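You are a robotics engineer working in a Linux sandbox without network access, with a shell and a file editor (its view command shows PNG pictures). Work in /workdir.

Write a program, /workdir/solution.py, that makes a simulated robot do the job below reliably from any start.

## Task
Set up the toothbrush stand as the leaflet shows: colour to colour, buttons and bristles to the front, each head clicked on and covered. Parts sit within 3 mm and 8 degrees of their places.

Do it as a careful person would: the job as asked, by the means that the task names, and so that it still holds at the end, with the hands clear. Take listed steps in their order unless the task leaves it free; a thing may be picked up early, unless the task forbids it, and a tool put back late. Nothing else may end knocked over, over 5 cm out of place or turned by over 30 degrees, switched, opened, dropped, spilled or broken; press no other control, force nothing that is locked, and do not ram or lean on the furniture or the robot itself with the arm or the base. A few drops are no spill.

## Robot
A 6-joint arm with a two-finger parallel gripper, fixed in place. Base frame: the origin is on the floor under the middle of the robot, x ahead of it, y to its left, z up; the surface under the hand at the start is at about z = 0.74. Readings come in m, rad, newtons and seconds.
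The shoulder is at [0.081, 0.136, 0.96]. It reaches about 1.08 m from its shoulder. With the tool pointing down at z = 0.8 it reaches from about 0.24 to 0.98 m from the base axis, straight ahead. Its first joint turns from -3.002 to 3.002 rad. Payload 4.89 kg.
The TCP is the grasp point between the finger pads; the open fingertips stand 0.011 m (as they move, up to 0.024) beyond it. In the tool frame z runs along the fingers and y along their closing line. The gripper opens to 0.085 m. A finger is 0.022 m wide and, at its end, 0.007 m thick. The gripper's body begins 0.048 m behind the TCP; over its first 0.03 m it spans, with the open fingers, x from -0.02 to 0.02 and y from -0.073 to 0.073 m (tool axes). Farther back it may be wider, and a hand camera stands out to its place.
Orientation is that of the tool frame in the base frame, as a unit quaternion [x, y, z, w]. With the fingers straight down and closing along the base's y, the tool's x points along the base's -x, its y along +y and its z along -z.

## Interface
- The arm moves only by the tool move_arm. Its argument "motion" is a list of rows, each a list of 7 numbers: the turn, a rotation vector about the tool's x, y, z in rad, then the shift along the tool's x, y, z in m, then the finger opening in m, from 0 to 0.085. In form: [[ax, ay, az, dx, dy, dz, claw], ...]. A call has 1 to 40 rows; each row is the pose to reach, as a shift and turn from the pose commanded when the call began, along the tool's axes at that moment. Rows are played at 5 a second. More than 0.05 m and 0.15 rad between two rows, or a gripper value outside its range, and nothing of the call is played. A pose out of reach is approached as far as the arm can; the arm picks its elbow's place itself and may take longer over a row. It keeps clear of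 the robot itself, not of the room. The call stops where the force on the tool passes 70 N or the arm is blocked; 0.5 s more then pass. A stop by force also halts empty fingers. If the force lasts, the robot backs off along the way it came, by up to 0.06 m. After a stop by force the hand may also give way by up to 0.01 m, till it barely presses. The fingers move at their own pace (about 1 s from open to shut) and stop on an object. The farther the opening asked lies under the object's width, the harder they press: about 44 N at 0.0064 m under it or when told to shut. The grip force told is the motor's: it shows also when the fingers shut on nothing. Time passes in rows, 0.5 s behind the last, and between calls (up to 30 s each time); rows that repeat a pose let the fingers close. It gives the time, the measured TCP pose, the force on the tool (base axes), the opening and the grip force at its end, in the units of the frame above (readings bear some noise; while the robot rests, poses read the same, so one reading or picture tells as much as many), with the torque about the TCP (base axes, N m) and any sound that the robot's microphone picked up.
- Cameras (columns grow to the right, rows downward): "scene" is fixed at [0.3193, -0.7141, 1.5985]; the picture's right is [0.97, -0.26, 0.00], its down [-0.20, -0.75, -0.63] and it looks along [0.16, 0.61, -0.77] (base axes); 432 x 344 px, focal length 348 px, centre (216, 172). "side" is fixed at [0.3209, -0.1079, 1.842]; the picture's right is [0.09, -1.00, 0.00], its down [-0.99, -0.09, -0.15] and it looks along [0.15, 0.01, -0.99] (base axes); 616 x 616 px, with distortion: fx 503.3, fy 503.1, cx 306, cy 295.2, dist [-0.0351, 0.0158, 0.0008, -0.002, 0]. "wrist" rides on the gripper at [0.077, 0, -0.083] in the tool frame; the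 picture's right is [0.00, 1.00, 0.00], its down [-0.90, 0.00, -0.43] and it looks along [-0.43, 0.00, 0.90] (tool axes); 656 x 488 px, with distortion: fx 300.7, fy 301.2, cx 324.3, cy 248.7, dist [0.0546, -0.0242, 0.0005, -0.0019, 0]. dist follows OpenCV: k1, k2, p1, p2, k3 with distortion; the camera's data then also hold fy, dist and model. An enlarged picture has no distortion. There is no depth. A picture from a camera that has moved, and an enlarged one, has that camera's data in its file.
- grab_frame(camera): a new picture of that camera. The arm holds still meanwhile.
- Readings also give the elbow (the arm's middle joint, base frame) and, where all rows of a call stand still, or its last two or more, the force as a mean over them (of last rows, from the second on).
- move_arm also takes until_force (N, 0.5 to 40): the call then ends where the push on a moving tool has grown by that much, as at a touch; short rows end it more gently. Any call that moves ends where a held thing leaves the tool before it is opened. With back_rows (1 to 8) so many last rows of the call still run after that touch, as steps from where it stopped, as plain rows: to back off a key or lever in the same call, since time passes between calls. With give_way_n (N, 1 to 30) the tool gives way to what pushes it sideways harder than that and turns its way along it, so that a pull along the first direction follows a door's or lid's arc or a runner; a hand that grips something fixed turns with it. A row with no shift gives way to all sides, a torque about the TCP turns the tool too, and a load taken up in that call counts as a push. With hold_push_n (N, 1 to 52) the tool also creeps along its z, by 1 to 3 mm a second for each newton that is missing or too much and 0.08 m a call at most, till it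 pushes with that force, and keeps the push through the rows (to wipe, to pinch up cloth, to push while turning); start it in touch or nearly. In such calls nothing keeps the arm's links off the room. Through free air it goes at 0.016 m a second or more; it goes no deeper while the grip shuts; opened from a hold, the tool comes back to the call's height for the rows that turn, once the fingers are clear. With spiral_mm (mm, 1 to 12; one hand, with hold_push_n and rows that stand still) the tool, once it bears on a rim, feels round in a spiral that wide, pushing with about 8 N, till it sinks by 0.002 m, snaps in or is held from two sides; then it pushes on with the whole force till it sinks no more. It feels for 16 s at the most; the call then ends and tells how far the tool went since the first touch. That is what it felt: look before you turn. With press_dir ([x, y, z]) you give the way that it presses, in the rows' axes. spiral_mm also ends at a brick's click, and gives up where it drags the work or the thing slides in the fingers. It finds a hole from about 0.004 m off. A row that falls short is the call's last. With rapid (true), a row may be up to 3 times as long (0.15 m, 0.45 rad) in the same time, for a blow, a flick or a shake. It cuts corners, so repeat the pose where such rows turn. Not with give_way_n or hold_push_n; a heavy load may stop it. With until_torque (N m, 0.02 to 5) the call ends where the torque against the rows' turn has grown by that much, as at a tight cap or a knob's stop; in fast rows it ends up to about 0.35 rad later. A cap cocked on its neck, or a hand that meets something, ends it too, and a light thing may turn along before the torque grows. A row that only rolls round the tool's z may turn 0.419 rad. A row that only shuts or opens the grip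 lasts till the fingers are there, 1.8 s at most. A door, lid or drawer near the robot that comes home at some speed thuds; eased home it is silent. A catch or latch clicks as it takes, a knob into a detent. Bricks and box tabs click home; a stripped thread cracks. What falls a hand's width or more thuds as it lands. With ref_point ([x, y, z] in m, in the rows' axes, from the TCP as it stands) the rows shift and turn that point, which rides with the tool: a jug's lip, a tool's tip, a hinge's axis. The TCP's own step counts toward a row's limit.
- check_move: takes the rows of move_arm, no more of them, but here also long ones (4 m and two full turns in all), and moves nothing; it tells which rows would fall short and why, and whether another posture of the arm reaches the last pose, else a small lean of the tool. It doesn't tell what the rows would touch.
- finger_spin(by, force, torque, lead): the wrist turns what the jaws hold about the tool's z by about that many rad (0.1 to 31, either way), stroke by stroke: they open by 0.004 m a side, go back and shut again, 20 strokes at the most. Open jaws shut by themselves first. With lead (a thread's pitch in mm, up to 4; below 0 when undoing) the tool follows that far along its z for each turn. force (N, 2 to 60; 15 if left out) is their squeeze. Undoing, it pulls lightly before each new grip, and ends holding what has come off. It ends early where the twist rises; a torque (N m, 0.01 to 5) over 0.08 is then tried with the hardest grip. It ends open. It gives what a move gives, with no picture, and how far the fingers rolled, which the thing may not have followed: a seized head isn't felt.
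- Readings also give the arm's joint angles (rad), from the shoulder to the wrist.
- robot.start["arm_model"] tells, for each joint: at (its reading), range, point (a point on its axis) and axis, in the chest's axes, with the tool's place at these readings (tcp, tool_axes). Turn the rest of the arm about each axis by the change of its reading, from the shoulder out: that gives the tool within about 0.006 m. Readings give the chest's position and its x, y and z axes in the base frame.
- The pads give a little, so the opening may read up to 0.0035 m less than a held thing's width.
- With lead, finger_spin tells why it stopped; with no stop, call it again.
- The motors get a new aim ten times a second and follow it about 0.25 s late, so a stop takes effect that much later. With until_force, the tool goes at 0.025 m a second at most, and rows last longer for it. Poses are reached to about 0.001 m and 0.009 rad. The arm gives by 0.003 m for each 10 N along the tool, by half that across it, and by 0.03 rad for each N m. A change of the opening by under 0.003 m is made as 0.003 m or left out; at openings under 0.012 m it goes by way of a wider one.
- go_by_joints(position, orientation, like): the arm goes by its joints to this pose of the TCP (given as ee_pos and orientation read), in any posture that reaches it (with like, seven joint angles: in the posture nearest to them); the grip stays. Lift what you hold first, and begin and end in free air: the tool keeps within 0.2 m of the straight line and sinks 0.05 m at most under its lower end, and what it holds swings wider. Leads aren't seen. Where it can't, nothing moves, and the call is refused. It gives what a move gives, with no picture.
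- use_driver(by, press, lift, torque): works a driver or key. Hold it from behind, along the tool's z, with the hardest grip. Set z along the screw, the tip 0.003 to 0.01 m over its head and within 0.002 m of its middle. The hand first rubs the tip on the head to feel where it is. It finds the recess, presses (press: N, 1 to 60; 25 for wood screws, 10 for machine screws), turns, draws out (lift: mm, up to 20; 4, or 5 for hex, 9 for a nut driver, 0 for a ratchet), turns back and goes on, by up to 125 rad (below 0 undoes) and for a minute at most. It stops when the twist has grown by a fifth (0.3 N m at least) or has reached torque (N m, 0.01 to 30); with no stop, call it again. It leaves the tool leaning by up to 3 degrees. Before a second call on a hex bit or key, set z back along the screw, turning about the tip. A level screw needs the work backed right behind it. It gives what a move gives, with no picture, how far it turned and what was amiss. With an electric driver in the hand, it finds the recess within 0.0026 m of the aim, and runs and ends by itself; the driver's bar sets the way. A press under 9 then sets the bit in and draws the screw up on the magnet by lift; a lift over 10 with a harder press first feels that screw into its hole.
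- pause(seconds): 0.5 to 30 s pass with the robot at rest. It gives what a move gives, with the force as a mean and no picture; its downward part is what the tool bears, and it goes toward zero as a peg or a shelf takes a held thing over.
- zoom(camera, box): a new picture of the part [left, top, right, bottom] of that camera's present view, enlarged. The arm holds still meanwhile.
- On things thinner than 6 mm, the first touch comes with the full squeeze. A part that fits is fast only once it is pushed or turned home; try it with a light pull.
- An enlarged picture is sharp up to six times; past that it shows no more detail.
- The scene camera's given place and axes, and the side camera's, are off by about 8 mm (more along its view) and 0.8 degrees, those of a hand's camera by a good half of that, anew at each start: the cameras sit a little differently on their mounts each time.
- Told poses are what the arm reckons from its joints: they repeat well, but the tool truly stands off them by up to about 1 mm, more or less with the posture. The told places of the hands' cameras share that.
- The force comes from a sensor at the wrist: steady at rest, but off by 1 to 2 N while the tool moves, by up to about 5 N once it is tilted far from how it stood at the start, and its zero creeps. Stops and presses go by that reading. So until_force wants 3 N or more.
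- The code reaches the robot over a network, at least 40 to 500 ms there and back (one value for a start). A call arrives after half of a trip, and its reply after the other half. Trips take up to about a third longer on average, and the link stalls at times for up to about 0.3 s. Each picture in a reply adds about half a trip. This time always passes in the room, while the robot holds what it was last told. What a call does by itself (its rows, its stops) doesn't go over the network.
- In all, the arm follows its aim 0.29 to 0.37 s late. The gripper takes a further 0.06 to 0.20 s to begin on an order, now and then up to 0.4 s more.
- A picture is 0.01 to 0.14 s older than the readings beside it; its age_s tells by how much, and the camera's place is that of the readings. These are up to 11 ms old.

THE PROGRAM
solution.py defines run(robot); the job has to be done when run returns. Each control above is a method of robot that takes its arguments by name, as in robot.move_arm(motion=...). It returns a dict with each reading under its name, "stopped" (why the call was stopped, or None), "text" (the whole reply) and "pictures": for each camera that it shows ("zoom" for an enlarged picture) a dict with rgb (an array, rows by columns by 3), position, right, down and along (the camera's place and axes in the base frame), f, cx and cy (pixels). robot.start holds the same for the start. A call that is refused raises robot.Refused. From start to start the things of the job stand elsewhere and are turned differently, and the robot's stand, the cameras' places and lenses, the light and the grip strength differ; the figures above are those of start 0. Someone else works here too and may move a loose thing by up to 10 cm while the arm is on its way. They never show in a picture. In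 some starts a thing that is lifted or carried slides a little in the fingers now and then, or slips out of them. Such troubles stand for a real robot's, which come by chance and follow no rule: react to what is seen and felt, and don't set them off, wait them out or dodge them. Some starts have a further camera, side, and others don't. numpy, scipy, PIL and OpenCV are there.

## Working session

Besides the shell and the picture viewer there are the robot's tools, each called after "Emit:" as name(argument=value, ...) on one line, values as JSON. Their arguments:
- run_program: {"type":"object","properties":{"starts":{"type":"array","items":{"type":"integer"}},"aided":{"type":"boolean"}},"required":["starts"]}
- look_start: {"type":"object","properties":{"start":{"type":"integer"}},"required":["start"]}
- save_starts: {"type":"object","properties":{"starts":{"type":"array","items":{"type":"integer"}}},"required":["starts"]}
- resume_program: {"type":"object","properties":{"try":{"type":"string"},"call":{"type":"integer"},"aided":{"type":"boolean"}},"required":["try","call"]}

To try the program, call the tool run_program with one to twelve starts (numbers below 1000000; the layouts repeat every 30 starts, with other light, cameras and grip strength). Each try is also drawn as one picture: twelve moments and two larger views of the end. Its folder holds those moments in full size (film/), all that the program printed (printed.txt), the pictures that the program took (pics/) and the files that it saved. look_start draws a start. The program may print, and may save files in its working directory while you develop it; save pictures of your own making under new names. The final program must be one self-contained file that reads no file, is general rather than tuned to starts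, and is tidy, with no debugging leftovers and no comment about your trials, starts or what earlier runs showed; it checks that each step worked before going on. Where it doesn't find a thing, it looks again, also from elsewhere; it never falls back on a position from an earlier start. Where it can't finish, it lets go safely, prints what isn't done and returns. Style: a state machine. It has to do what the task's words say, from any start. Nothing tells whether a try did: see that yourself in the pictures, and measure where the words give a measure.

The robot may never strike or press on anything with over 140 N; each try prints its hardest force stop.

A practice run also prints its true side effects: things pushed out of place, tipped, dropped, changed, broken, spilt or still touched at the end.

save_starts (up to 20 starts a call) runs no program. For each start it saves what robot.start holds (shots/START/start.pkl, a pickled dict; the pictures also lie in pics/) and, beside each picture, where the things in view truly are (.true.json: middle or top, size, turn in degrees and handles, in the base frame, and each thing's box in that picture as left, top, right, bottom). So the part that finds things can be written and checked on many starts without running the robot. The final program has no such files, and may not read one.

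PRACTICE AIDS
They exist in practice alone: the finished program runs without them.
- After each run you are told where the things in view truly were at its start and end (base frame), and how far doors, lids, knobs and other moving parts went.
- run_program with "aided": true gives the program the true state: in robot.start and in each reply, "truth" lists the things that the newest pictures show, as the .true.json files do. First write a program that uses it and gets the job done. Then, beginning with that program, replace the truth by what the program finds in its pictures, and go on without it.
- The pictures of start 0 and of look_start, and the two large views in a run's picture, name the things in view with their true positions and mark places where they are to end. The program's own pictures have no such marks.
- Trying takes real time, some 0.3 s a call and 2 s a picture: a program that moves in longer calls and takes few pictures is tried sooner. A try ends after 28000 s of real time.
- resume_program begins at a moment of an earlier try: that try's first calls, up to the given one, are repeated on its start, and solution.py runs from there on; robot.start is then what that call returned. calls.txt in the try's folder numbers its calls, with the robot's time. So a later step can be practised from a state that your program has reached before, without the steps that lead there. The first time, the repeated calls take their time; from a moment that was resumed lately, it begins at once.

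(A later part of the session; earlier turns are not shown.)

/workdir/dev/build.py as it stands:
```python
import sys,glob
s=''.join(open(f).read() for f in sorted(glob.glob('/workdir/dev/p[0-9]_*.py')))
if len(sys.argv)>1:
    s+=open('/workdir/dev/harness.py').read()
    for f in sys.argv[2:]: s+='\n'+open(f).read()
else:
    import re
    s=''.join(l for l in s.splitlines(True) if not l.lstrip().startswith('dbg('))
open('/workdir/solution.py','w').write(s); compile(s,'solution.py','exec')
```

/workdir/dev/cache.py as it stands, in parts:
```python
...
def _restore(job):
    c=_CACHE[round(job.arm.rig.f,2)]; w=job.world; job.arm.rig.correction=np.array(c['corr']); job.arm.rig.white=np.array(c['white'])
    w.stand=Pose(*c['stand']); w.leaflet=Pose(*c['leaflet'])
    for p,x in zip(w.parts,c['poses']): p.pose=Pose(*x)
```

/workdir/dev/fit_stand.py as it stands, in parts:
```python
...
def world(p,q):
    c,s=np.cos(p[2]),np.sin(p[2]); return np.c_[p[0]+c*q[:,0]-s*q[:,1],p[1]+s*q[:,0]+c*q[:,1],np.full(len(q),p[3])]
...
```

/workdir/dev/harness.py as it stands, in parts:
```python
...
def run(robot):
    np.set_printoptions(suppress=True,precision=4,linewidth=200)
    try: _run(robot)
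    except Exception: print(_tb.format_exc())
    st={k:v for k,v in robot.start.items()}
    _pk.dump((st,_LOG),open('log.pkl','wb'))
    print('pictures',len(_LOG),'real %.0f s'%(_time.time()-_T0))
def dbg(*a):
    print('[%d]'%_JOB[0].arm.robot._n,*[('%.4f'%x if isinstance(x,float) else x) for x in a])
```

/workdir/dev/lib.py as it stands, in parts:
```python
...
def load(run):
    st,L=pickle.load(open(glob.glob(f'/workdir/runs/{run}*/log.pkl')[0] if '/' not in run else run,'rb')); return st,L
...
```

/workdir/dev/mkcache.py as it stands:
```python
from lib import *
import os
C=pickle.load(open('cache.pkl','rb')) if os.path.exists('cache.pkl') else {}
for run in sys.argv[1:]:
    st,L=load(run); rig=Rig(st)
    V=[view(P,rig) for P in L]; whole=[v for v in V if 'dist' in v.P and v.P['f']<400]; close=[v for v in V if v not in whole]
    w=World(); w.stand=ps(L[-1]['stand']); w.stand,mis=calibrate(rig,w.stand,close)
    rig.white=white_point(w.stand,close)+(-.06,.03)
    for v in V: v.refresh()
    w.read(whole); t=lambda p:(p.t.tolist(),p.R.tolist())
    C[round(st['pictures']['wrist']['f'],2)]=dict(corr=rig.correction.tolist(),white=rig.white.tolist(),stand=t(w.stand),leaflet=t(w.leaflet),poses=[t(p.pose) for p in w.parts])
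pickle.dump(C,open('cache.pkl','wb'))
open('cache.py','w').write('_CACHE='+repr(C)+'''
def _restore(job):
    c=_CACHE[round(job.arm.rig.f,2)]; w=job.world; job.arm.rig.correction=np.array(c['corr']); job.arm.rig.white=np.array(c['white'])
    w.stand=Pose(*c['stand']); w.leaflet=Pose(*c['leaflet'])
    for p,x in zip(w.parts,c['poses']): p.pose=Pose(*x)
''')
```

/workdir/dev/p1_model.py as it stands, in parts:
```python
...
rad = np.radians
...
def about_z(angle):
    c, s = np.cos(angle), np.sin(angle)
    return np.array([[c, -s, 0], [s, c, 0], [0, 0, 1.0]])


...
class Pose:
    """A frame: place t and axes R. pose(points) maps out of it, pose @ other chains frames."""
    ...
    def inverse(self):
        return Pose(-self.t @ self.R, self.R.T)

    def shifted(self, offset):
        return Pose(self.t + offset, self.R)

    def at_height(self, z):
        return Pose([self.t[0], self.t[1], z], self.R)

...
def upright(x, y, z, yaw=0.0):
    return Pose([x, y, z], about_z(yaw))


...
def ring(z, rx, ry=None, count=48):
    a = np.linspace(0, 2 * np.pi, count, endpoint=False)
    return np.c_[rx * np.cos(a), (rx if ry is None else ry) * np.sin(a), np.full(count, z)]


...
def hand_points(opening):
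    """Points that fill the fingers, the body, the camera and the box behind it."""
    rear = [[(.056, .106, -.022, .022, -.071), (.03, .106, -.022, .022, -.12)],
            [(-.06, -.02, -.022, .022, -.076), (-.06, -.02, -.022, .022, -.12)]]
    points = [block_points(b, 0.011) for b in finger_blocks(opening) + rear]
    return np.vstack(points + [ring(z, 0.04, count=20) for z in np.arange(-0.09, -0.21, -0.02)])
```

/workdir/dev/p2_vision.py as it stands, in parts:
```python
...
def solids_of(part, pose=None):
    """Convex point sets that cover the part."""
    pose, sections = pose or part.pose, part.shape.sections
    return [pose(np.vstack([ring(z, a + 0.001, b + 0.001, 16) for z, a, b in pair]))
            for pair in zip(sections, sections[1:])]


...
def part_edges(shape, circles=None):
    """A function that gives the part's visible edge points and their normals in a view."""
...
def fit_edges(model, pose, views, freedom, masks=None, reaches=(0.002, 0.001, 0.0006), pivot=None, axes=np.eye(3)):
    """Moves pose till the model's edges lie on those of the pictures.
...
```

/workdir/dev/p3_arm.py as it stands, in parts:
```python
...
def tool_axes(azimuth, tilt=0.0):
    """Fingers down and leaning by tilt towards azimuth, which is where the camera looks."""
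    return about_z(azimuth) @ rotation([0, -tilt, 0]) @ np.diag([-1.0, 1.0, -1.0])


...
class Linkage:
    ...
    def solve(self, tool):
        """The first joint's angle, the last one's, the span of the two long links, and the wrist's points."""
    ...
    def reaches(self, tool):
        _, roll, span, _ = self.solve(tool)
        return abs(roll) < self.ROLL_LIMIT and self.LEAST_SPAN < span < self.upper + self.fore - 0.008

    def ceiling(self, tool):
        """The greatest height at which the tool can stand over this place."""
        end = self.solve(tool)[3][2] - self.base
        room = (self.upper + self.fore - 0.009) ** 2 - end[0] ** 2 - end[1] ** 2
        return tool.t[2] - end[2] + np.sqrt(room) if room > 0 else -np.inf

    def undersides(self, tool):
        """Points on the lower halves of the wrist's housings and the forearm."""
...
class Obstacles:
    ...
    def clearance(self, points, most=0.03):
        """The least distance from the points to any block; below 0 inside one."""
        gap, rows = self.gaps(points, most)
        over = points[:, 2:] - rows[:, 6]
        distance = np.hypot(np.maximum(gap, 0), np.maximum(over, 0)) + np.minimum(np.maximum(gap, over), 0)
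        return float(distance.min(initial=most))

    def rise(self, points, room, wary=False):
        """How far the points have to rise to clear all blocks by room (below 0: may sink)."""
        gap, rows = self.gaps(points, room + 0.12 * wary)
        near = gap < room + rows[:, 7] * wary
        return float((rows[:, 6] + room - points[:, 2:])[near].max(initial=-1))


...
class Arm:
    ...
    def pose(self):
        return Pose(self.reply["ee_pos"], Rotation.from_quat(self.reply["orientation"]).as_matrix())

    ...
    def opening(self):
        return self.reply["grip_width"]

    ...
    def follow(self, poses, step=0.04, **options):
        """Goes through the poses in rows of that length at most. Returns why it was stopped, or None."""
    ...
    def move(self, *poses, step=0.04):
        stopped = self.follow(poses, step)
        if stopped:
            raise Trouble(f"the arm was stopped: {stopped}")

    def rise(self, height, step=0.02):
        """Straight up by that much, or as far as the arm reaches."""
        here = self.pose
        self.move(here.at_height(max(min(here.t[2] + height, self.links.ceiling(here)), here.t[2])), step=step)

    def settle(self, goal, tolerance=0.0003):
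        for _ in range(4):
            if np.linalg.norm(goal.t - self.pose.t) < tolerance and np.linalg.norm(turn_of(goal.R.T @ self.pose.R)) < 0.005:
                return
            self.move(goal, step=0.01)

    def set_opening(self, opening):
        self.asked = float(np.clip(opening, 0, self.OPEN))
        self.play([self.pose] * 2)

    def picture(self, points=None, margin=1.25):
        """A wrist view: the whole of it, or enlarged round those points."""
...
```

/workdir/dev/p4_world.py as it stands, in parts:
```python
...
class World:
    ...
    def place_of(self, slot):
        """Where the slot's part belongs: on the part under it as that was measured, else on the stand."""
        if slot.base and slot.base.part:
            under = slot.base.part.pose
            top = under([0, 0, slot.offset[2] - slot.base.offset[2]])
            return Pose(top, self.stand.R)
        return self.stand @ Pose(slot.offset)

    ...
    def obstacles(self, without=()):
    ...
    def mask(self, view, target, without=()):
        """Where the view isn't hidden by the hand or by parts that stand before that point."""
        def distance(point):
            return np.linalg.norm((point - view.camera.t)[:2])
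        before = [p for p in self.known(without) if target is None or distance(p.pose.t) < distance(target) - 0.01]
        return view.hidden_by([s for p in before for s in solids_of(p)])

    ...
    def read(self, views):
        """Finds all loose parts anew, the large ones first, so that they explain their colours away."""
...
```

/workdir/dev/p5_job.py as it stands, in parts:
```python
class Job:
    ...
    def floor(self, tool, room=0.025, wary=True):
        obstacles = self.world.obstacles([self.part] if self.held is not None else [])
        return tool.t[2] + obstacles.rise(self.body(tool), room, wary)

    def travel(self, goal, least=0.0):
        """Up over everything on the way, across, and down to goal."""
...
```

```bash
cd /workdir && cat > dev/x1.py <<'EOF'
GR={'cup':(.068,.0555,.002,.008),'floss':(.049,.036,.003,.006),'tube':(.10,.0145,.002,.008),'handle':(.1235,.028,.004,.005),'head':(.068,.0105,.0065,.005),'cover':(.029,.025,.002,.006)}
def _rd(job,tag):
    r=job.arm.reply; dbg(tag,'z',r['ee_pos'][2]-job.world.table,'F',np.array(r['force']).round(1),'T',np.array(r['ft_torque']).round(2),'w',r['grip_width'],'g %.1f'%r['gripper_force'],r['stopped'],'SOUND '+r['text'][r['text'].lower().find('sound'):][:60] if 'sound' in r['text'].lower() else '', 'CLICK' if 'click' in r['text'] else '')
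def _plan(job,part,slot):
    w,L=job.world,job.arm.links; h,wd,sq,pl=GR[part.kind]; ob=w.obstacles([part]); place=w.place_of(slot); pts=hand_points(wd+2*pl)
    def room(t): return ob.clearance(np.vstack([t(pts),L.undersides(t)]),0.012) if L.reaches(t) and L.reaches(t.shifted([0,0,.07])) else -1
    best=[]
    for tilt in (0,15,-15,30,-30):
        for turn in {'tube':(0,180),'head':(90,-90)}.get(part.kind,range(0,360,15)):
            pick=Pose(part.pose([0,0,h]),tool_axes(part.pose.yaw+rad(turn),rad(tilt))); a=room(pick)
            if a<0: continue
            for extra in ((0,) if part.period>4 else (0,180) if part.period else range(0,360,30)):
                put=Pose(place([0,0,h]),tool_axes(place.yaw+rad(turn+extra),rad(tilt)))
                best.append((min(a,room(put))-abs(tilt)*1e-4-1e-4*(abs(L.solve(pick)[1])+abs(L.solve(put)[1])),turn,tilt,extra))
        if best and max(best)[0]>0.008: break
    return max(best)
def _one(job,part,slot):
    arm,w=job.arm,job.world; job.part=part; h,wd,sq,pl=GR[part.kind]
    sc,turn,tilt,extra=_plan(job,part,slot); dbg('=====',part.name,sc,turn,tilt,extra)
    pick=lambda: Pose(part.pose([0,0,h]),tool_axes(part.pose.yaw+rad(turn),rad(tilt)))
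    arm.asked=wd+2*pl; p=pick(); job.travel(p.at_height(min(job.floor(p,wary=False)+.01,arm.links.ceiling(p))))
    v=arm.picture(np.vstack(solids_of(part)))
    f=fit_edges(part_edges(part.shape),part.pose,[v],[.004,.004,0,0,0,0],[w.mask(v,part.pose.t,[part])],reaches=(.005,.002,.001,.0006))
    dbg('fit',f.pose.t,f.share,f.count,'moved',(f.pose.t-part.pose.t)*1000); part.pose=f.pose
    p=pick(); arm.move(p.at_height(arm.pose.t[2])); arm.follow([p],0.01,until_force=5); arm.settle(p); _rd(job,'down')
    for k in (-.002,0,sq):
        arm.set_opening(wd-k); _rd(job,'shut %.4f'%(wd-k))
    job.held=arm.pose.inverse()@part.pose
    v=arm.picture(np.vstack(solids_of(part)))
    for k in range(2): arm.rise(.004,.002); _rd(job,'lift')
    arm.rise(.03); _rd(job,'lift')
    place=w.place_of(slot); place=Pose(place.t,about_z(rad(extra))@place.R); put=place@job.held.inverse()
    entry={'head':.022,'cover':.031}.get(part.kind,.022)
    job.travel(put.shifted([0,0,entry+.008])); arm.settle(put.shifted([0,0,entry+.008])); _rd(job,'over')
    v=arm.picture(np.vstack([arm.pose(s) for s in solids_of(part,job.held)]+[place(ring(entry-.015,.02))]))
    f=fit_edges(part_edges(part.shape),arm.pose@job.held,[v],[.002,.002,.002,.02,.02,0],axes=arm.pose.R)
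    dbg('inhand',(job.held.inverse()@arm.pose.inverse()@f.pose).t*1000,np.degrees(f.pose.lean),f.share,f.count)
    F0=arm.reply['force'][2]
    for k in range(12):
        st=arm.follow([put.shifted([0,0,-.012])],0.002,until_force=4); _rd(job,'in (err %.1f)'%((arm.pose.t[2]-put.t[2])*1000))
        if part.kind not in('head','cover') or arm.reply['force'][2]-F0>(28 if part.kind=='head' else 12) or not st: break
    if part.kind in ('head',):
        for k in range(2): arm.rise(.003,.002); _rd(job,'back')
    part.pose=place; part.slot=slot; slot.part=part; job.held=None
    arm.set_opening(wd+2*pl); _rd(job,'open'); arm.rise(.06)
    v=arm.picture(np.vstack(solids_of(part)))
    f=fit_edges(part_edges(part.shape),place,[v],[.002,.002,.003,.02,.02,0],[w.mask(v,place.t,[part])],reaches=(.004,.002,.001,.0006))
    dbg('after',(f.pose.t-place.t)*1000,np.degrees(f.pose.lean),f.share,f.count)
    if part.kind=='handle': part.pose=f.pose
def _run(robot):
    job=Job(robot); _restore(job); w=job.world; T=robot.start['truth']; print(T[0])
    Y={'red handle':-76,'green handle':-103,'blue handle':-86,'yellow handle':-102,'tube':126}
    for p in w.parts:
        if p.period: p.pose=upright(*p.pose.t,rad(Y.get(p.name,-85))); p.yaw_known=True
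    S=w.slots; P=w.parts
    for part,slot in ((P[4],S[0]),(P[7],S[2]),(P[6],S[3]),(P[0],S[4]),(P[12],S[8]),(P[8],S[12])):
        _one(job,part,slot)
EOF
python3 dev/build.py debug dev/cache.py dev/x1.py
```

```text
(no output)
```

Emit:
run_program(starts=[14], aided=true)

```text
start 14: the program ran to its end; ended at 264 s after 148 calls; force stops 0; side effects: none; picture: runs/008_start14/film.png
truly, at the start (base frame, m): toothbrush stand middle [0.727, -0.137, 0.754], turned -90.0 degrees; red toothbrush handle middle [0.551, -0.017, 0.818], turned -76.0 degrees; head cover middle [0.545, -0.278, 0.756], turned -106.0 degrees; yellow toothbrush handle middle [0.701, 0.045, 0.818], turned -102.0 degrees; head cover middle [0.597, -0.361, 0.756], turned 134.0 degrees; green toothbrush handle middle [0.755, 0.22, 0.818], turned -103.0 degrees; head cover middle [0.646, -0.433, 0.756], turned -63.0 degrees; blue toothbrush handle middle [0.603, 0.006, 0.818], turned -86.0 degrees; head cover middle [0.698, -0.496, 0.756], turned 153.0 degrees; rinse cup middle [0.775, 0.054, 0.779], turned -177.0 degrees; toothpaste tube middle [0.669, 0.111, 0.8], turned 126.0 degrees; floss pot middle [0.661, -0.363, 0.764], turned 6.0 degrees; rinse cup middle [0.592, -0.094, 0.779], turned 31.0 degrees; red brush head middle [0.792, -0.434, 0.786], turned -85.0 degrees; yellow brush head middle [0.785, -0.346, 0.786], turned -85.0 degrees; green brush head middle [0.796, -0.478, 0.786], turned -85.0 degrees
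truly, at the end (base frame, m): toothbrush stand middle [0.727, -0.137, 0.754], turned -90.0 degrees; red toothbrush handle middle [0.597, 0.051, 0.754], turned -34.0 degrees; head cover middle [0.545, -0.278, 0.756], turned -106.0 degrees; yellow toothbrush handle middle [0.701, 0.045, 0.818], turned -102.0 degrees; head cover middle [0.597, -0.361, 0.756], turned 134.0 degrees; green toothbrush handle middle [0.755, 0.22, 0.818], turned -103.0 degrees; head cover middle [0.646, -0.433, 0.756], turned -63.0 degrees; blue toothbrush handle middle [0.604, 0.007, 0.818], turned -82.0 degrees; head cover middle [0.698, -0.496, 0.756], turned 153.0 degrees; rinse cup middle [0.775, 0.054, 0.779], turned -177.0 degrees; toothpaste tube middle [0.669, 0.111, 0.8], turned 126.0 degrees; floss pot middle [0.661, -0.363, 0.764], turned 6.0 degrees; rinse cup middle [0.591, -0.098, 0.779], turned 31.0 degrees; red brush head middle [0.792, -0.434, 0.786], turned -85.0 degrees; yellow brush head middle [0.785, -0.346, 0.786], turned -85.0 degrees; green brush head middle [0.796, -0.478, 0.786], turned -85.0 degrees
 ] w 0.0244 g 0.0 None  
[95] open z 0.1175 F [-0.4  0.2  0.1] T [-0.05 -0.06  0.01] w 0.0384 g 0.1 None  
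[97] after [ 0.3654  0.1581 -0.9142] 0.4266 0.1392 22
[97] ===== red head 0.0099 90 0 0
[99] fit [ 0.6294 -0.4303  0.7502] 0.2051 8 moved [ 1.9649 -0.4564  0.    ]
[105] down z 0.0781 F [-0.7 -0.4  0.2] T [ 0.05 -0.11 -0.01] w 0.0204 g 0.0 None  
[106] shut 0.0125 z 0.0781 F [-0.8 -0.2  0.2] T [ 0.03 -0.13 -0.01] w 0.0124 g 0.1 None  
[107] shut 0.0105 z 0.0781 F [-0.7 -0.1  0.2] T [ 0.01 -0.11 -0.02] w 0.0103 g 0.2 None  
[108] shut 0.0040 z 0.0781 F [-0.6 -0.2  0.2] T [ 0.02 -0.09 -0.01] w 0.0032 g 0.0 None  
[110] lift z 0.0817 F [-0.3 -0.1 -0.3] T [ 0.01 -0.05 -0.02] w 0.0032 g 0.0 None  
[111] lift z 0.0859 F [ 0.1  0.1 -0.5] T [-0.03  0.   -0.03] w 0.0032 g 0.1 None  
[112] lift z 0.1159 F [-0.3  0.  -0.2] T [ 0.   -0.04 -0.03] w 0.0032 g 0.1 None  
[117] over z 0.2379 F [ 0.  -0.2  0.2] T [ 0.01 -0.01  0.01] w 0.0032 g 0.0 None  
[118] inhand [-0.  0. -0.] 0.1146 0.0000 0
[119] in (err -11.8) z 0.1964 F [ 0.1 -0.2  0.3] T [ 0.04 -0.01  0.  ] w 0.0032 g 0.1 None  
[120] back z 0.1990 F [-0.2 -0.2  0.1] T [ 0.03 -0.05  0.01] w 0.0032 g 0.2 None  
[121] back z 0.2024 F [ 0.1 -0.4 -0.3] T [ 0.06  0.01 -0.02] w 0.0032 g 0.1 None  
[122] open z 0.2025 F [-0.2 -0.2 -0.5] T [ 0.02 -0.04 -0.02] w 0.0199 g 0.1 None  
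[124] after [0.5636 0.2448 0.8028] 0.3712 0.3000 12
[124] ===== cover 0.0064 300 0 120
[126] fit [ 0.5678 -0.4366  0.7402] 0.1034 9 moved [ 0.5703 -1.3132  0.    ]
[132] down z 0.0286 F [-0.1  0.3  0.2] T [-0.04 -0.03  0.01] w 0.0372 g 0.2 None  
[133] shut 0.0270 z 0.0287 F [-0.4 -0.2  0.5] T [ 0.02 -0.05  0.01] w 0.0271 g 0.1 None  
[134] shut 0.0250 z 0.0287 F [-0.5 -0.3  0. ] T [ 0.04 -0.06  0.01] w 0.0244 g 0.0 None  
[135] shut 0.0230 z 0.0287 F [-0.4 -0.4  0.2] T [ 0.07 -0.05  0.  ] w 0.0244 g 0.0 None  
[137] lift z 0.0324 F [-0.3 -0.2 -0.1] T [ 0.02 -0.05 -0.01] w 0.0244 g 0.1 None  
[138] lift z 0.0365 F [-0.4 -0.3  0.1] T [ 0.04 -0.05  0.  ] w 0.0244 g 0.1 None  
[139] lift z 0.0668 F [ 0.1 -0.4 -0.3] T [ 0.06  0.01 -0.01] w 0.0244 g 0.0 None  
[144] over z 0.2490 F [-0.3  0.  -0.3] T [ 0.   -0.06 -0.01] w 0.0244 g 0.2 None  
[145] inhand [ 0.3376  0.1375 -0.4534] 0.5947 0.4082 20
[146] in (err -11.8) z 0.1980 F [-0.2 -0.4  0.3] T [ 0.05 -0.04  0.  ] w 0.0240 g 0.0 None  
[147] open z 0.1980 F [ 0.  -0.4  0.2] T [ 0.05 -0.01 -0.01] w 0.0372 g 0.1 None  
[149] after [-0.3678  0.3653 -0.4497] 0.4405 0.3820 34
pictures 24 real 157 s
```

```bash
cd /workdir && python3 - <<'EOF'
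import pickle
for s in (3,13,14,17):
    st=pickle.load(open(f'shots/{s}/start.pkl','rb')); print(s,st['pictures']['wrist']['f'],st['ee_pos'],st['pictures']['scene']['position'])
EOF
head -c 700 runs/008_start14/printed.txt
sed -i "s/round(st\['pictures'\]\['wrist'\]\['f'\],2)/int(st['pictures']['wrist']['rgb'].mean()*4),round(st['ee_pos'][0],3)/; s/round(job.arm.rig.f,2)/min(_CACHE,key=lambda k:abs(k[0]-job.arm.robot.start['pictures']['wrist']['rgb'].mean()*4)+1e4*abs(k[1]-job.arm.robot.start['ee_pos'][0]))/" dev/mkcache.py
cd dev && rm cache.pkl && python3 mkcache.py 007_start13 007_start14 007_start17 007_start3 && python3 -c "
import pickle; print(list(pickle.load(open('cache.pkl','rb'))))"
sed -i "s/for k in (-.002,0,sq):/for k in (sq,):/" x1.py; cd ..; python3 dev/build.py debug dev/cache.py dev/x1.py
```

```text
3 300.7 [0.5636, 0.2161, 1.0633] [0.2106 0.4564 1.5629]
13 300.7 [0.4176, 0.1879, 1.0445] [ 0.3564 -0.6036  1.5417]
14 300.7 [0.5166, 0.2267, 1.0296] [ 0.3338 -0.7613  1.4757]
17 300.7 [0.4886, -0.3329, 1.0787] [0.2083 0.4799 1.606 ]
{'name': 'toothbrush stand', 'centre': [0.727, -0.137, 0.754], 'size': [0.25, 0.13, 0.028], 'yaw': -90.0, 'tilt': 0, 'foot_top_z': [0.74, 0.768]}
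[1] ===== cup 0.0120 300 0 120
[3] fit [ 0.5347 -0.5164  0.7402] 0.0984 31 moved [-0.1332  0.6902  0.    ]
[9] down z 0.0676 F [-0.3 -0.4  0.4] T [ 0.05 -0.04 -0.01] w 0.0712 g 0.0 None  
[10] shut 0.0575 z 0.0677 F [-0.6 -0.4  0.3] T [ 0.06 -0.09 -0.01] w 0.0571 g 0.1 None  
[11] shut 0.0555 z 0.0677 F [-0.7 -0.2  0.3] T [ 0.02 -0.1  -0.01] w 0.0571 g 0.0 None  
[12] shut 0.0535 z 0.0677 F [-0.7 -0.6  0.3] T [ 0.08 -0.09 -0.01] w 0.0532 g 0.2 None  
[14] lift z 0.0717 F [-0.1  0.   0. ] T [-0.02 -0.01 -0.01] w 0.0532 g 0.1 None  
[15] lift z 0.075[(581, 0.418), (437, 0.517), (435, 0.489), (561, 0.564)]
```

Emit:
run_program(starts=[14], aided=true)

```text
start 14: the program ran to its end; ended at 18 s after 11 calls; force stops 0; side effects: dental cup is still touched; picture: runs/009_start14/film.png
truly, at the start (base frame, m): toothbrush stand middle [0.727, -0.137, 0.754], turned -90.0 degrees; red toothbrush handle middle [0.551, -0.017, 0.818], turned -76.0 degrees; head cover middle [0.545, -0.278, 0.756], turned -106.0 degrees; yellow toothbrush handle middle [0.701, 0.045, 0.818], turned -102.0 degrees; head cover middle [0.597, -0.361, 0.756], turned 134.0 degrees; green toothbrush handle middle [0.755, 0.22, 0.818], turned -103.0 degrees; head cover middle [0.646, -0.433, 0.756], turned -63.0 degrees; blue toothbrush handle middle [0.603, 0.006, 0.818], turned -86.0 degrees; head cover middle [0.698, -0.496, 0.756], turned 153.0 degrees; rinse cup middle [0.775, 0.054, 0.779], turned -177.0 degrees; toothpaste tube middle [0.669, 0.111, 0.8], turned 126.0 degrees; floss pot middle [0.661, -0.363, 0.764], turned 6.0 degrees; rinse cup middle [0.592, -0.094, 0.779], turned 31.0 degrees; red brush head middle [0.792, -0.434, 0.786], turned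 -85.0 degrees; yellow brush head middle [0.785, -0.346, 0.786], turned -85.0 degrees; green brush head middle [0.796, -0.478, 0.786], turned -85.0 degrees
truly, at the end (base frame, m): toothbrush stand middle [0.727, -0.137, 0.754], turned -90.0 degrees; red toothbrush handle middle [0.551, -0.017, 0.818], turned -76.0 degrees; head cover middle [0.545, -0.278, 0.756], turned -106.0 degrees; yellow toothbrush handle middle [0.701, 0.045, 0.818], turned -102.0 degrees; head cover middle [0.597, -0.361, 0.756], turned 134.0 degrees; green toothbrush handle middle [0.755, 0.22, 0.818], turned -103.0 degrees; head cover middle [0.646, -0.433, 0.756], turned -63.0 degrees; blue toothbrush handle middle [0.603, 0.006, 0.818], turned -86.0 degrees; head cover middle [0.698, -0.496, 0.756], turned 153.0 degrees; rinse cup middle [0.775, 0.054, 0.78], turned -177.0 degrees; toothpaste tube middle [0.669, 0.111, 0.8], turned 126.0 degrees; floss pot middle [0.661, -0.363, 0.764], turned 6.0 degrees; rinse cup middle [0.592, -0.094, 0.779], turned 31.0 degrees; red brush head middle [0.792, -0.434, 0.786], turned -85.0 degrees; yellow brush head middle [0.785, -0.346, 0.786], turned -85.0 degrees; green brush head middle [0.796, -0.478, 0.786], turned -85.0 degrees
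{'name': 'toothbrush stand', 'centre': [0.727, -0.137, 0.754], 'size': [0.25, 0.13, 0.028], 'yaw': -90.0, 'tilt': 0, 'foot_top_z': [0.74, 0.768]}
[1] ===== cup 0.0119 330 0 90
[3] fit [0.7754 0.0543 0.7396] 0.5240 164 moved [-1.9575 -0.7237  0.    ]
[9] down z 0.0680 F [-0.6 -0.2  0.2] T [ 0.03 -0.08  0.01] w 0.0712 g 0.0 None  
[10] shut 0.0535 z 0.0676 F [-0.1 -0.2  0. ] T [ 0.03 -0.03  0.02] w 0.0552 g 2.7 stopped in row 2: the held thing left the tool; the commanded pose is now the measured one  
Traceback (most recent call last):
  File "solution.py", line 1187, in run
    try: _run(robot)
         ~~~~^^^^^^^
  File "solution.py", line 1257, in _run
    _one(job,part,slot)
    ~~~~^^^^^^^^^^^^^^^
  File "solution.py", line 1230, in _one
    for k in range(2): arm.rise(.004,.002); _rd(job,'lift')
                       ~~~~~~~~^^^^^^^^^^^
  File "solution.py", line 945, in rise
    self.move(here.at_height(max(min(here.t[2] + height, self.links.ceiling(here)), here.t[2])), step=step)
    ~~~~~~~~~^^^^^^^^^^^^^^^^^^^^^^^^^^^^^^^^^^^^^^^^^^^^^^^^^^^^^^^^^^^^^^^^^^^^^^^^^^^^^^^^^^^^^^^^^^^^^^
  File "solution.py", line 940, in move
    raise Trouble(f"the arm was stopped: {stopped}")
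<run_path>.Trouble: the arm was stopped: stopped in row 2: the held thing left the tool; the commanded pose is now the measured one

pictures 2 real 11 s
```

```bash
cd /workdir && cut -c1-150 runs/009_start14/printed.txt | head -90
```

```text
{'name': 'toothbrush stand', 'centre': [0.727, -0.137, 0.754], 'size': [0.25, 0.13, 0.028], 'yaw': -90.0, 'tilt': 0, 'foot_top_z': [0.74, 0.768]}
[1] ===== cup 0.0119 330 0 90
[3] fit [0.7754 0.0543 0.7396] 0.5240 164 moved [-1.9575 -0.7237  0.    ]
[9] down z 0.0680 F [-0.6 -0.2  0.2] T [ 0.03 -0.08  0.01] w 0.0712 g 0.0 None  
[10] shut 0.0535 z 0.0676 F [-0.1 -0.2  0. ] T [ 0.03 -0.03  0.02] w 0.0552 g 2.7 stopped in row 2: the held thing left the tool; the commanded pose i
Traceback (most recent call last):
  File "solution.py", line 1187, in run
    try: _run(robot)
         ~~~~^^^^^^^
  File "solution.py", line 1257, in _run
    _one(job,part,slot)
    ~~~~^^^^^^^^^^^^^^^
  File "solution.py", line 1230, in _one
    for k in range(2): arm.rise(.004,.002); _rd(job,'lift')
                       ~~~~~~~~^^^^^^^^^^^
  File "solution.py", line 945, in rise
    self.move(here.at_height(max(min(here.t[2] + height, self.links.ceiling(here)), here.t[2])), step=step)
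    ~~~~~~~~~^^^^^^^^^^^^^^^^^^^^^^^^^^^^^^^^^^^^^^^^^^^^^^^^^^^^^^^^^^^^^^^^^^^^^^^^^^^^^^^^^^^^^^^^^^^^^^
  File "solution.py", line 940, in move
    raise Trouble(f"the arm was stopped: {stopped}")
<run_path>.Trouble: the arm was stopped: stopped in row 2: the held thing left the tool; the commanded pose is now the measured one

pictures 2 real 11 s
```

```bash
cd /workdir && python3 - <<'EOF'
s=open('dev/harness.py').read()
s=s[:s.index('def dbg')]+'''_DBG=open('dbg.txt','w',buffering=1)
def dbg(*a):
    print('[%d]'%_JOB[0].arm.robot._n,*[('%.4f'%x if isinstance(x,float) else x) for x in a],file=_DBG)
'''
s=s.replace("except Exception: print(_tb.format_exc())","except Exception: print(_tb.format_exc()[-700:]); dbg(_tb.format_exc())")
open('dev/harness.py','w').write(s)
s=open('dev/x1.py').read()
s=s.replace("""    for k in (sq,):
        arm.set_opening(wd-k); _rd(job,'shut %.4f'%(wd-k))""","""    for k in sq:
        arm.set_opening(wd+.006); arm.set_opening(wd-k); _rd(job,'shut %.4f'%(wd-k)); arm.set_opening(wd-k); _rd(job,'   again')""")
s=s.replace("GR={'cup':(.068,.0555,.002,.008),'floss':(.049,.036,.003,.006),'tube':(.10,.0145,.002,.008),'handle':(.1235,.028,.004,.005),'head':(.068,.0105,.0065,.005),'cover':(.029,.025,.002,.006)}",
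"GR={'cup':(.068,.0555,(.001,.002,.003,.004),.008),'floss':(.049,.036,(.001,.002,.004),.006),'tube':(.10,.0145,(.001,.002,.004),.008),'handle':(.1235,.028,(.001,.003,.005),.005),'head':(.068,.0105,(.002,.0075),.005),'cover':(.029,.025,(.001,.002,.003),.006)}")
s=s.replace("print(T[0])","Arm.move=lambda self,*p,step=.04:[dbg('STOP',x) for x in [self.follow(p,step)] if x]")
s=s.replace("r['stopped'],","(r['stopped'] or '')[:60],")
open('dev/x1.py','w').write(s)
EOF
python3 dev/build.py debug dev/cache.py dev/x1.py
```

```text
(no output)
```

Emit:
run_program(starts=[14])

```text
start 14: the program ran to its end; ended at 0 s after 0 calls; force stops 0; side effects: none; picture: runs/010_start14/film.png
truly, at the start (base frame, m): toothbrush stand middle [0.727, -0.137, 0.754], turned -90.0 degrees; red toothbrush handle middle [0.551, -0.017, 0.818], turned -76.0 degrees; head cover middle [0.545, -0.278, 0.756], turned -106.0 degrees; yellow toothbrush handle middle [0.701, 0.045, 0.818], turned -102.0 degrees; head cover middle [0.597, -0.361, 0.756], turned 134.0 degrees; green toothbrush handle middle [0.755, 0.22, 0.818], turned -103.0 degrees; head cover middle [0.646, -0.433, 0.756], turned -63.0 degrees; blue toothbrush handle middle [0.603, 0.006, 0.818], turned -86.0 degrees; head cover middle [0.698, -0.496, 0.756], turned 153.0 degrees; rinse cup middle [0.775, 0.054, 0.779], turned -177.0 degrees; toothpaste tube middle [0.669, 0.111, 0.8], turned 126.0 degrees; floss pot middle [0.661, -0.363, 0.764], turned 6.0 degrees; rinse cup middle [0.592, -0.094, 0.779], turned 31.0 degrees; red brush head middle [0.792, -0.434, 0.786], turned -85.0 degrees; yellow brush head middle [0.785, -0.346, 0.786], turned -85.0 degrees; green brush head middle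 [0.796, -0.478, 0.786], turned -85.0 degrees
truly, at the end (base frame, m): toothbrush stand middle [0.727, -0.137, 0.754], turned -90.0 degrees; red toothbrush handle middle [0.551, -0.017, 0.818], turned -76.0 degrees; head cover middle [0.545, -0.278, 0.756], turned -106.0 degrees; yellow toothbrush handle middle [0.701, 0.045, 0.818], turned -102.0 degrees; head cover middle [0.597, -0.361, 0.756], turned 134.0 degrees; green toothbrush handle middle [0.755, 0.22, 0.818], turned -103.0 degrees; head cover middle [0.646, -0.433, 0.756], turned -63.0 degrees; blue toothbrush handle middle [0.603, 0.006, 0.818], turned -86.0 degrees; head cover middle [0.698, -0.496, 0.756], turned 153.0 degrees; rinse cup middle [0.775, 0.054, 0.779], turned -177.0 degrees; toothpaste tube middle [0.669, 0.111, 0.8], turned 126.0 degrees; floss pot middle [0.661, -0.363, 0.764], turned 6.0 degrees; rinse cup middle [0.592, -0.094, 0.779], turned 31.0 degrees; red brush head middle [0.792, -0.434, 0.786], turned -85.0 degrees; yellow brush head middle [0.785, -0.346, 0.786], turned -85.0 degrees; green brush head middle [0.796, -0.478, 0.786], turned -85.0 degrees
Traceback (most recent call last):
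  File "solution.py", line 1187, in run
    try: _run(robot)
         ~~~~^^^^^^^
  File "solution.py", line 1252, in _run
    job=Job(robot); _restore(job); w=job.world; T=robot.start['truth']; Arm.move=lambda self,*p,step=.04:[dbg('STOP',x) for x in [self.follow(p,step)] if x]
                                                  ~~~~~~~~~~~^^^^^^^^^
KeyError: 'truth'

pictures 0 real 0 s
```

```bash
cd /workdir && cut -c1-170 runs/010_start14/dbg.txt | sed 's/  */ /g'
```

```text
[1] Traceback (most recent call last):
 File "solution.py", line 1187, in run
 try: _run(robot)
 ~~~~^^^^^^^
 File "solution.py", line 1252, in _run
 job=Job(robot); _restore(job); w=job.world; T=robot.start['truth']; Arm.move=lambda self,*p,step=.04:[dbg('STOP',x) for x in [self.follow(p,step)] if x]
 ~~~~~~~~~~~^^^^^^^^^
KeyError: 'truth'
```

```bash
cd /workdir && sed -i "s/ T=robot.start\['truth'\];//" dev/x1.py && python3 dev/build.py debug dev/cache.py dev/x1.py
```

```text
(no output)
```

Emit:
run_program(starts=[14])

```text
start 14: the program ran to its end; ended at 335 s after 207 calls; force stops 0; side effects: none; picture: runs/011_start14/film.png
truly, at the start (base frame, m): toothbrush stand middle [0.727, -0.137, 0.754], turned -90.0 degrees; red toothbrush handle middle [0.551, -0.017, 0.818], turned -76.0 degrees; head cover middle [0.545, -0.278, 0.756], turned -106.0 degrees; yellow toothbrush handle middle [0.701, 0.045, 0.818], turned -102.0 degrees; head cover middle [0.597, -0.361, 0.756], turned 134.0 degrees; green toothbrush handle middle [0.755, 0.22, 0.818], turned -103.0 degrees; head cover middle [0.646, -0.433, 0.756], turned -63.0 degrees; blue toothbrush handle middle [0.603, 0.006, 0.818], turned -86.0 degrees; head cover middle [0.698, -0.496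, 0.756], turned 153.0 degrees; rinse cup middle [0.775, 0.054, 0.779], turned -177.0 degrees; toothpaste tube middle [0.669, 0.111, 0.8], turned 126.0 degrees; floss pot middle [0.661, -0.363, 0.764], turned 6.0 degrees; rinse cup middle [0.592, -0.094, 0.779], turned 31.0 degrees; red brush head middle [0.792, -0.434, 0.786], turned -85.0 degrees; yellow brush head middle [0.785, -0.346, 0.786], turned -85.0 degrees; green brush head middle [0.796, -0.478, 0.786], turned -85.0 degrees
truly, at the end (base frame, m): toothbrush stand middle [0.727, -0.137, 0.754], turned -90.0 degrees; red toothbrush handle middle [0.69, -0.054, 0.826], turned -87.0 degrees; head cover middle [0.545, -0.278, 0.756], turned -106.0 degrees; yellow toothbrush handle middle [0.701, 0.045, 0.818], turned -102.0 degrees; head cover middle [0.597, -0.361, 0.756], turned 134.0 degrees; green toothbrush handle middle [0.755, 0.22, 0.818], turned -103.0 degrees; head cover middle [0.646, -0.433, 0.756], turned -63.0 degrees; blue toothbrush handle middle [0.603, 0.006, 0.818], turned -86.0 degrees; head cover middle [0.691, -0.105, 0.776], turned -3.0 degrees; rinse cup middle [0.757, -0.049, 0.787], turned -178.0 degrees; toothpaste tube middle [0.758, -0.14, 0.814], turned 86.0 degrees; floss pot middle [0.758, -0.163, 0.772], turned 35.0 degrees; rinse cup middle [0.592, -0.094, 0.779], turned 31.0 degrees; red brush head middle [0.691, -0.056, 0.935], turned -74.0 degrees; yellow brush head middle [0.785, -0.346, 0.786], turned -85.0 degrees; green brush head middle [0.796, -0.478, 0.786], turned -85.0 degrees
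pictures 24 real 269 s
```

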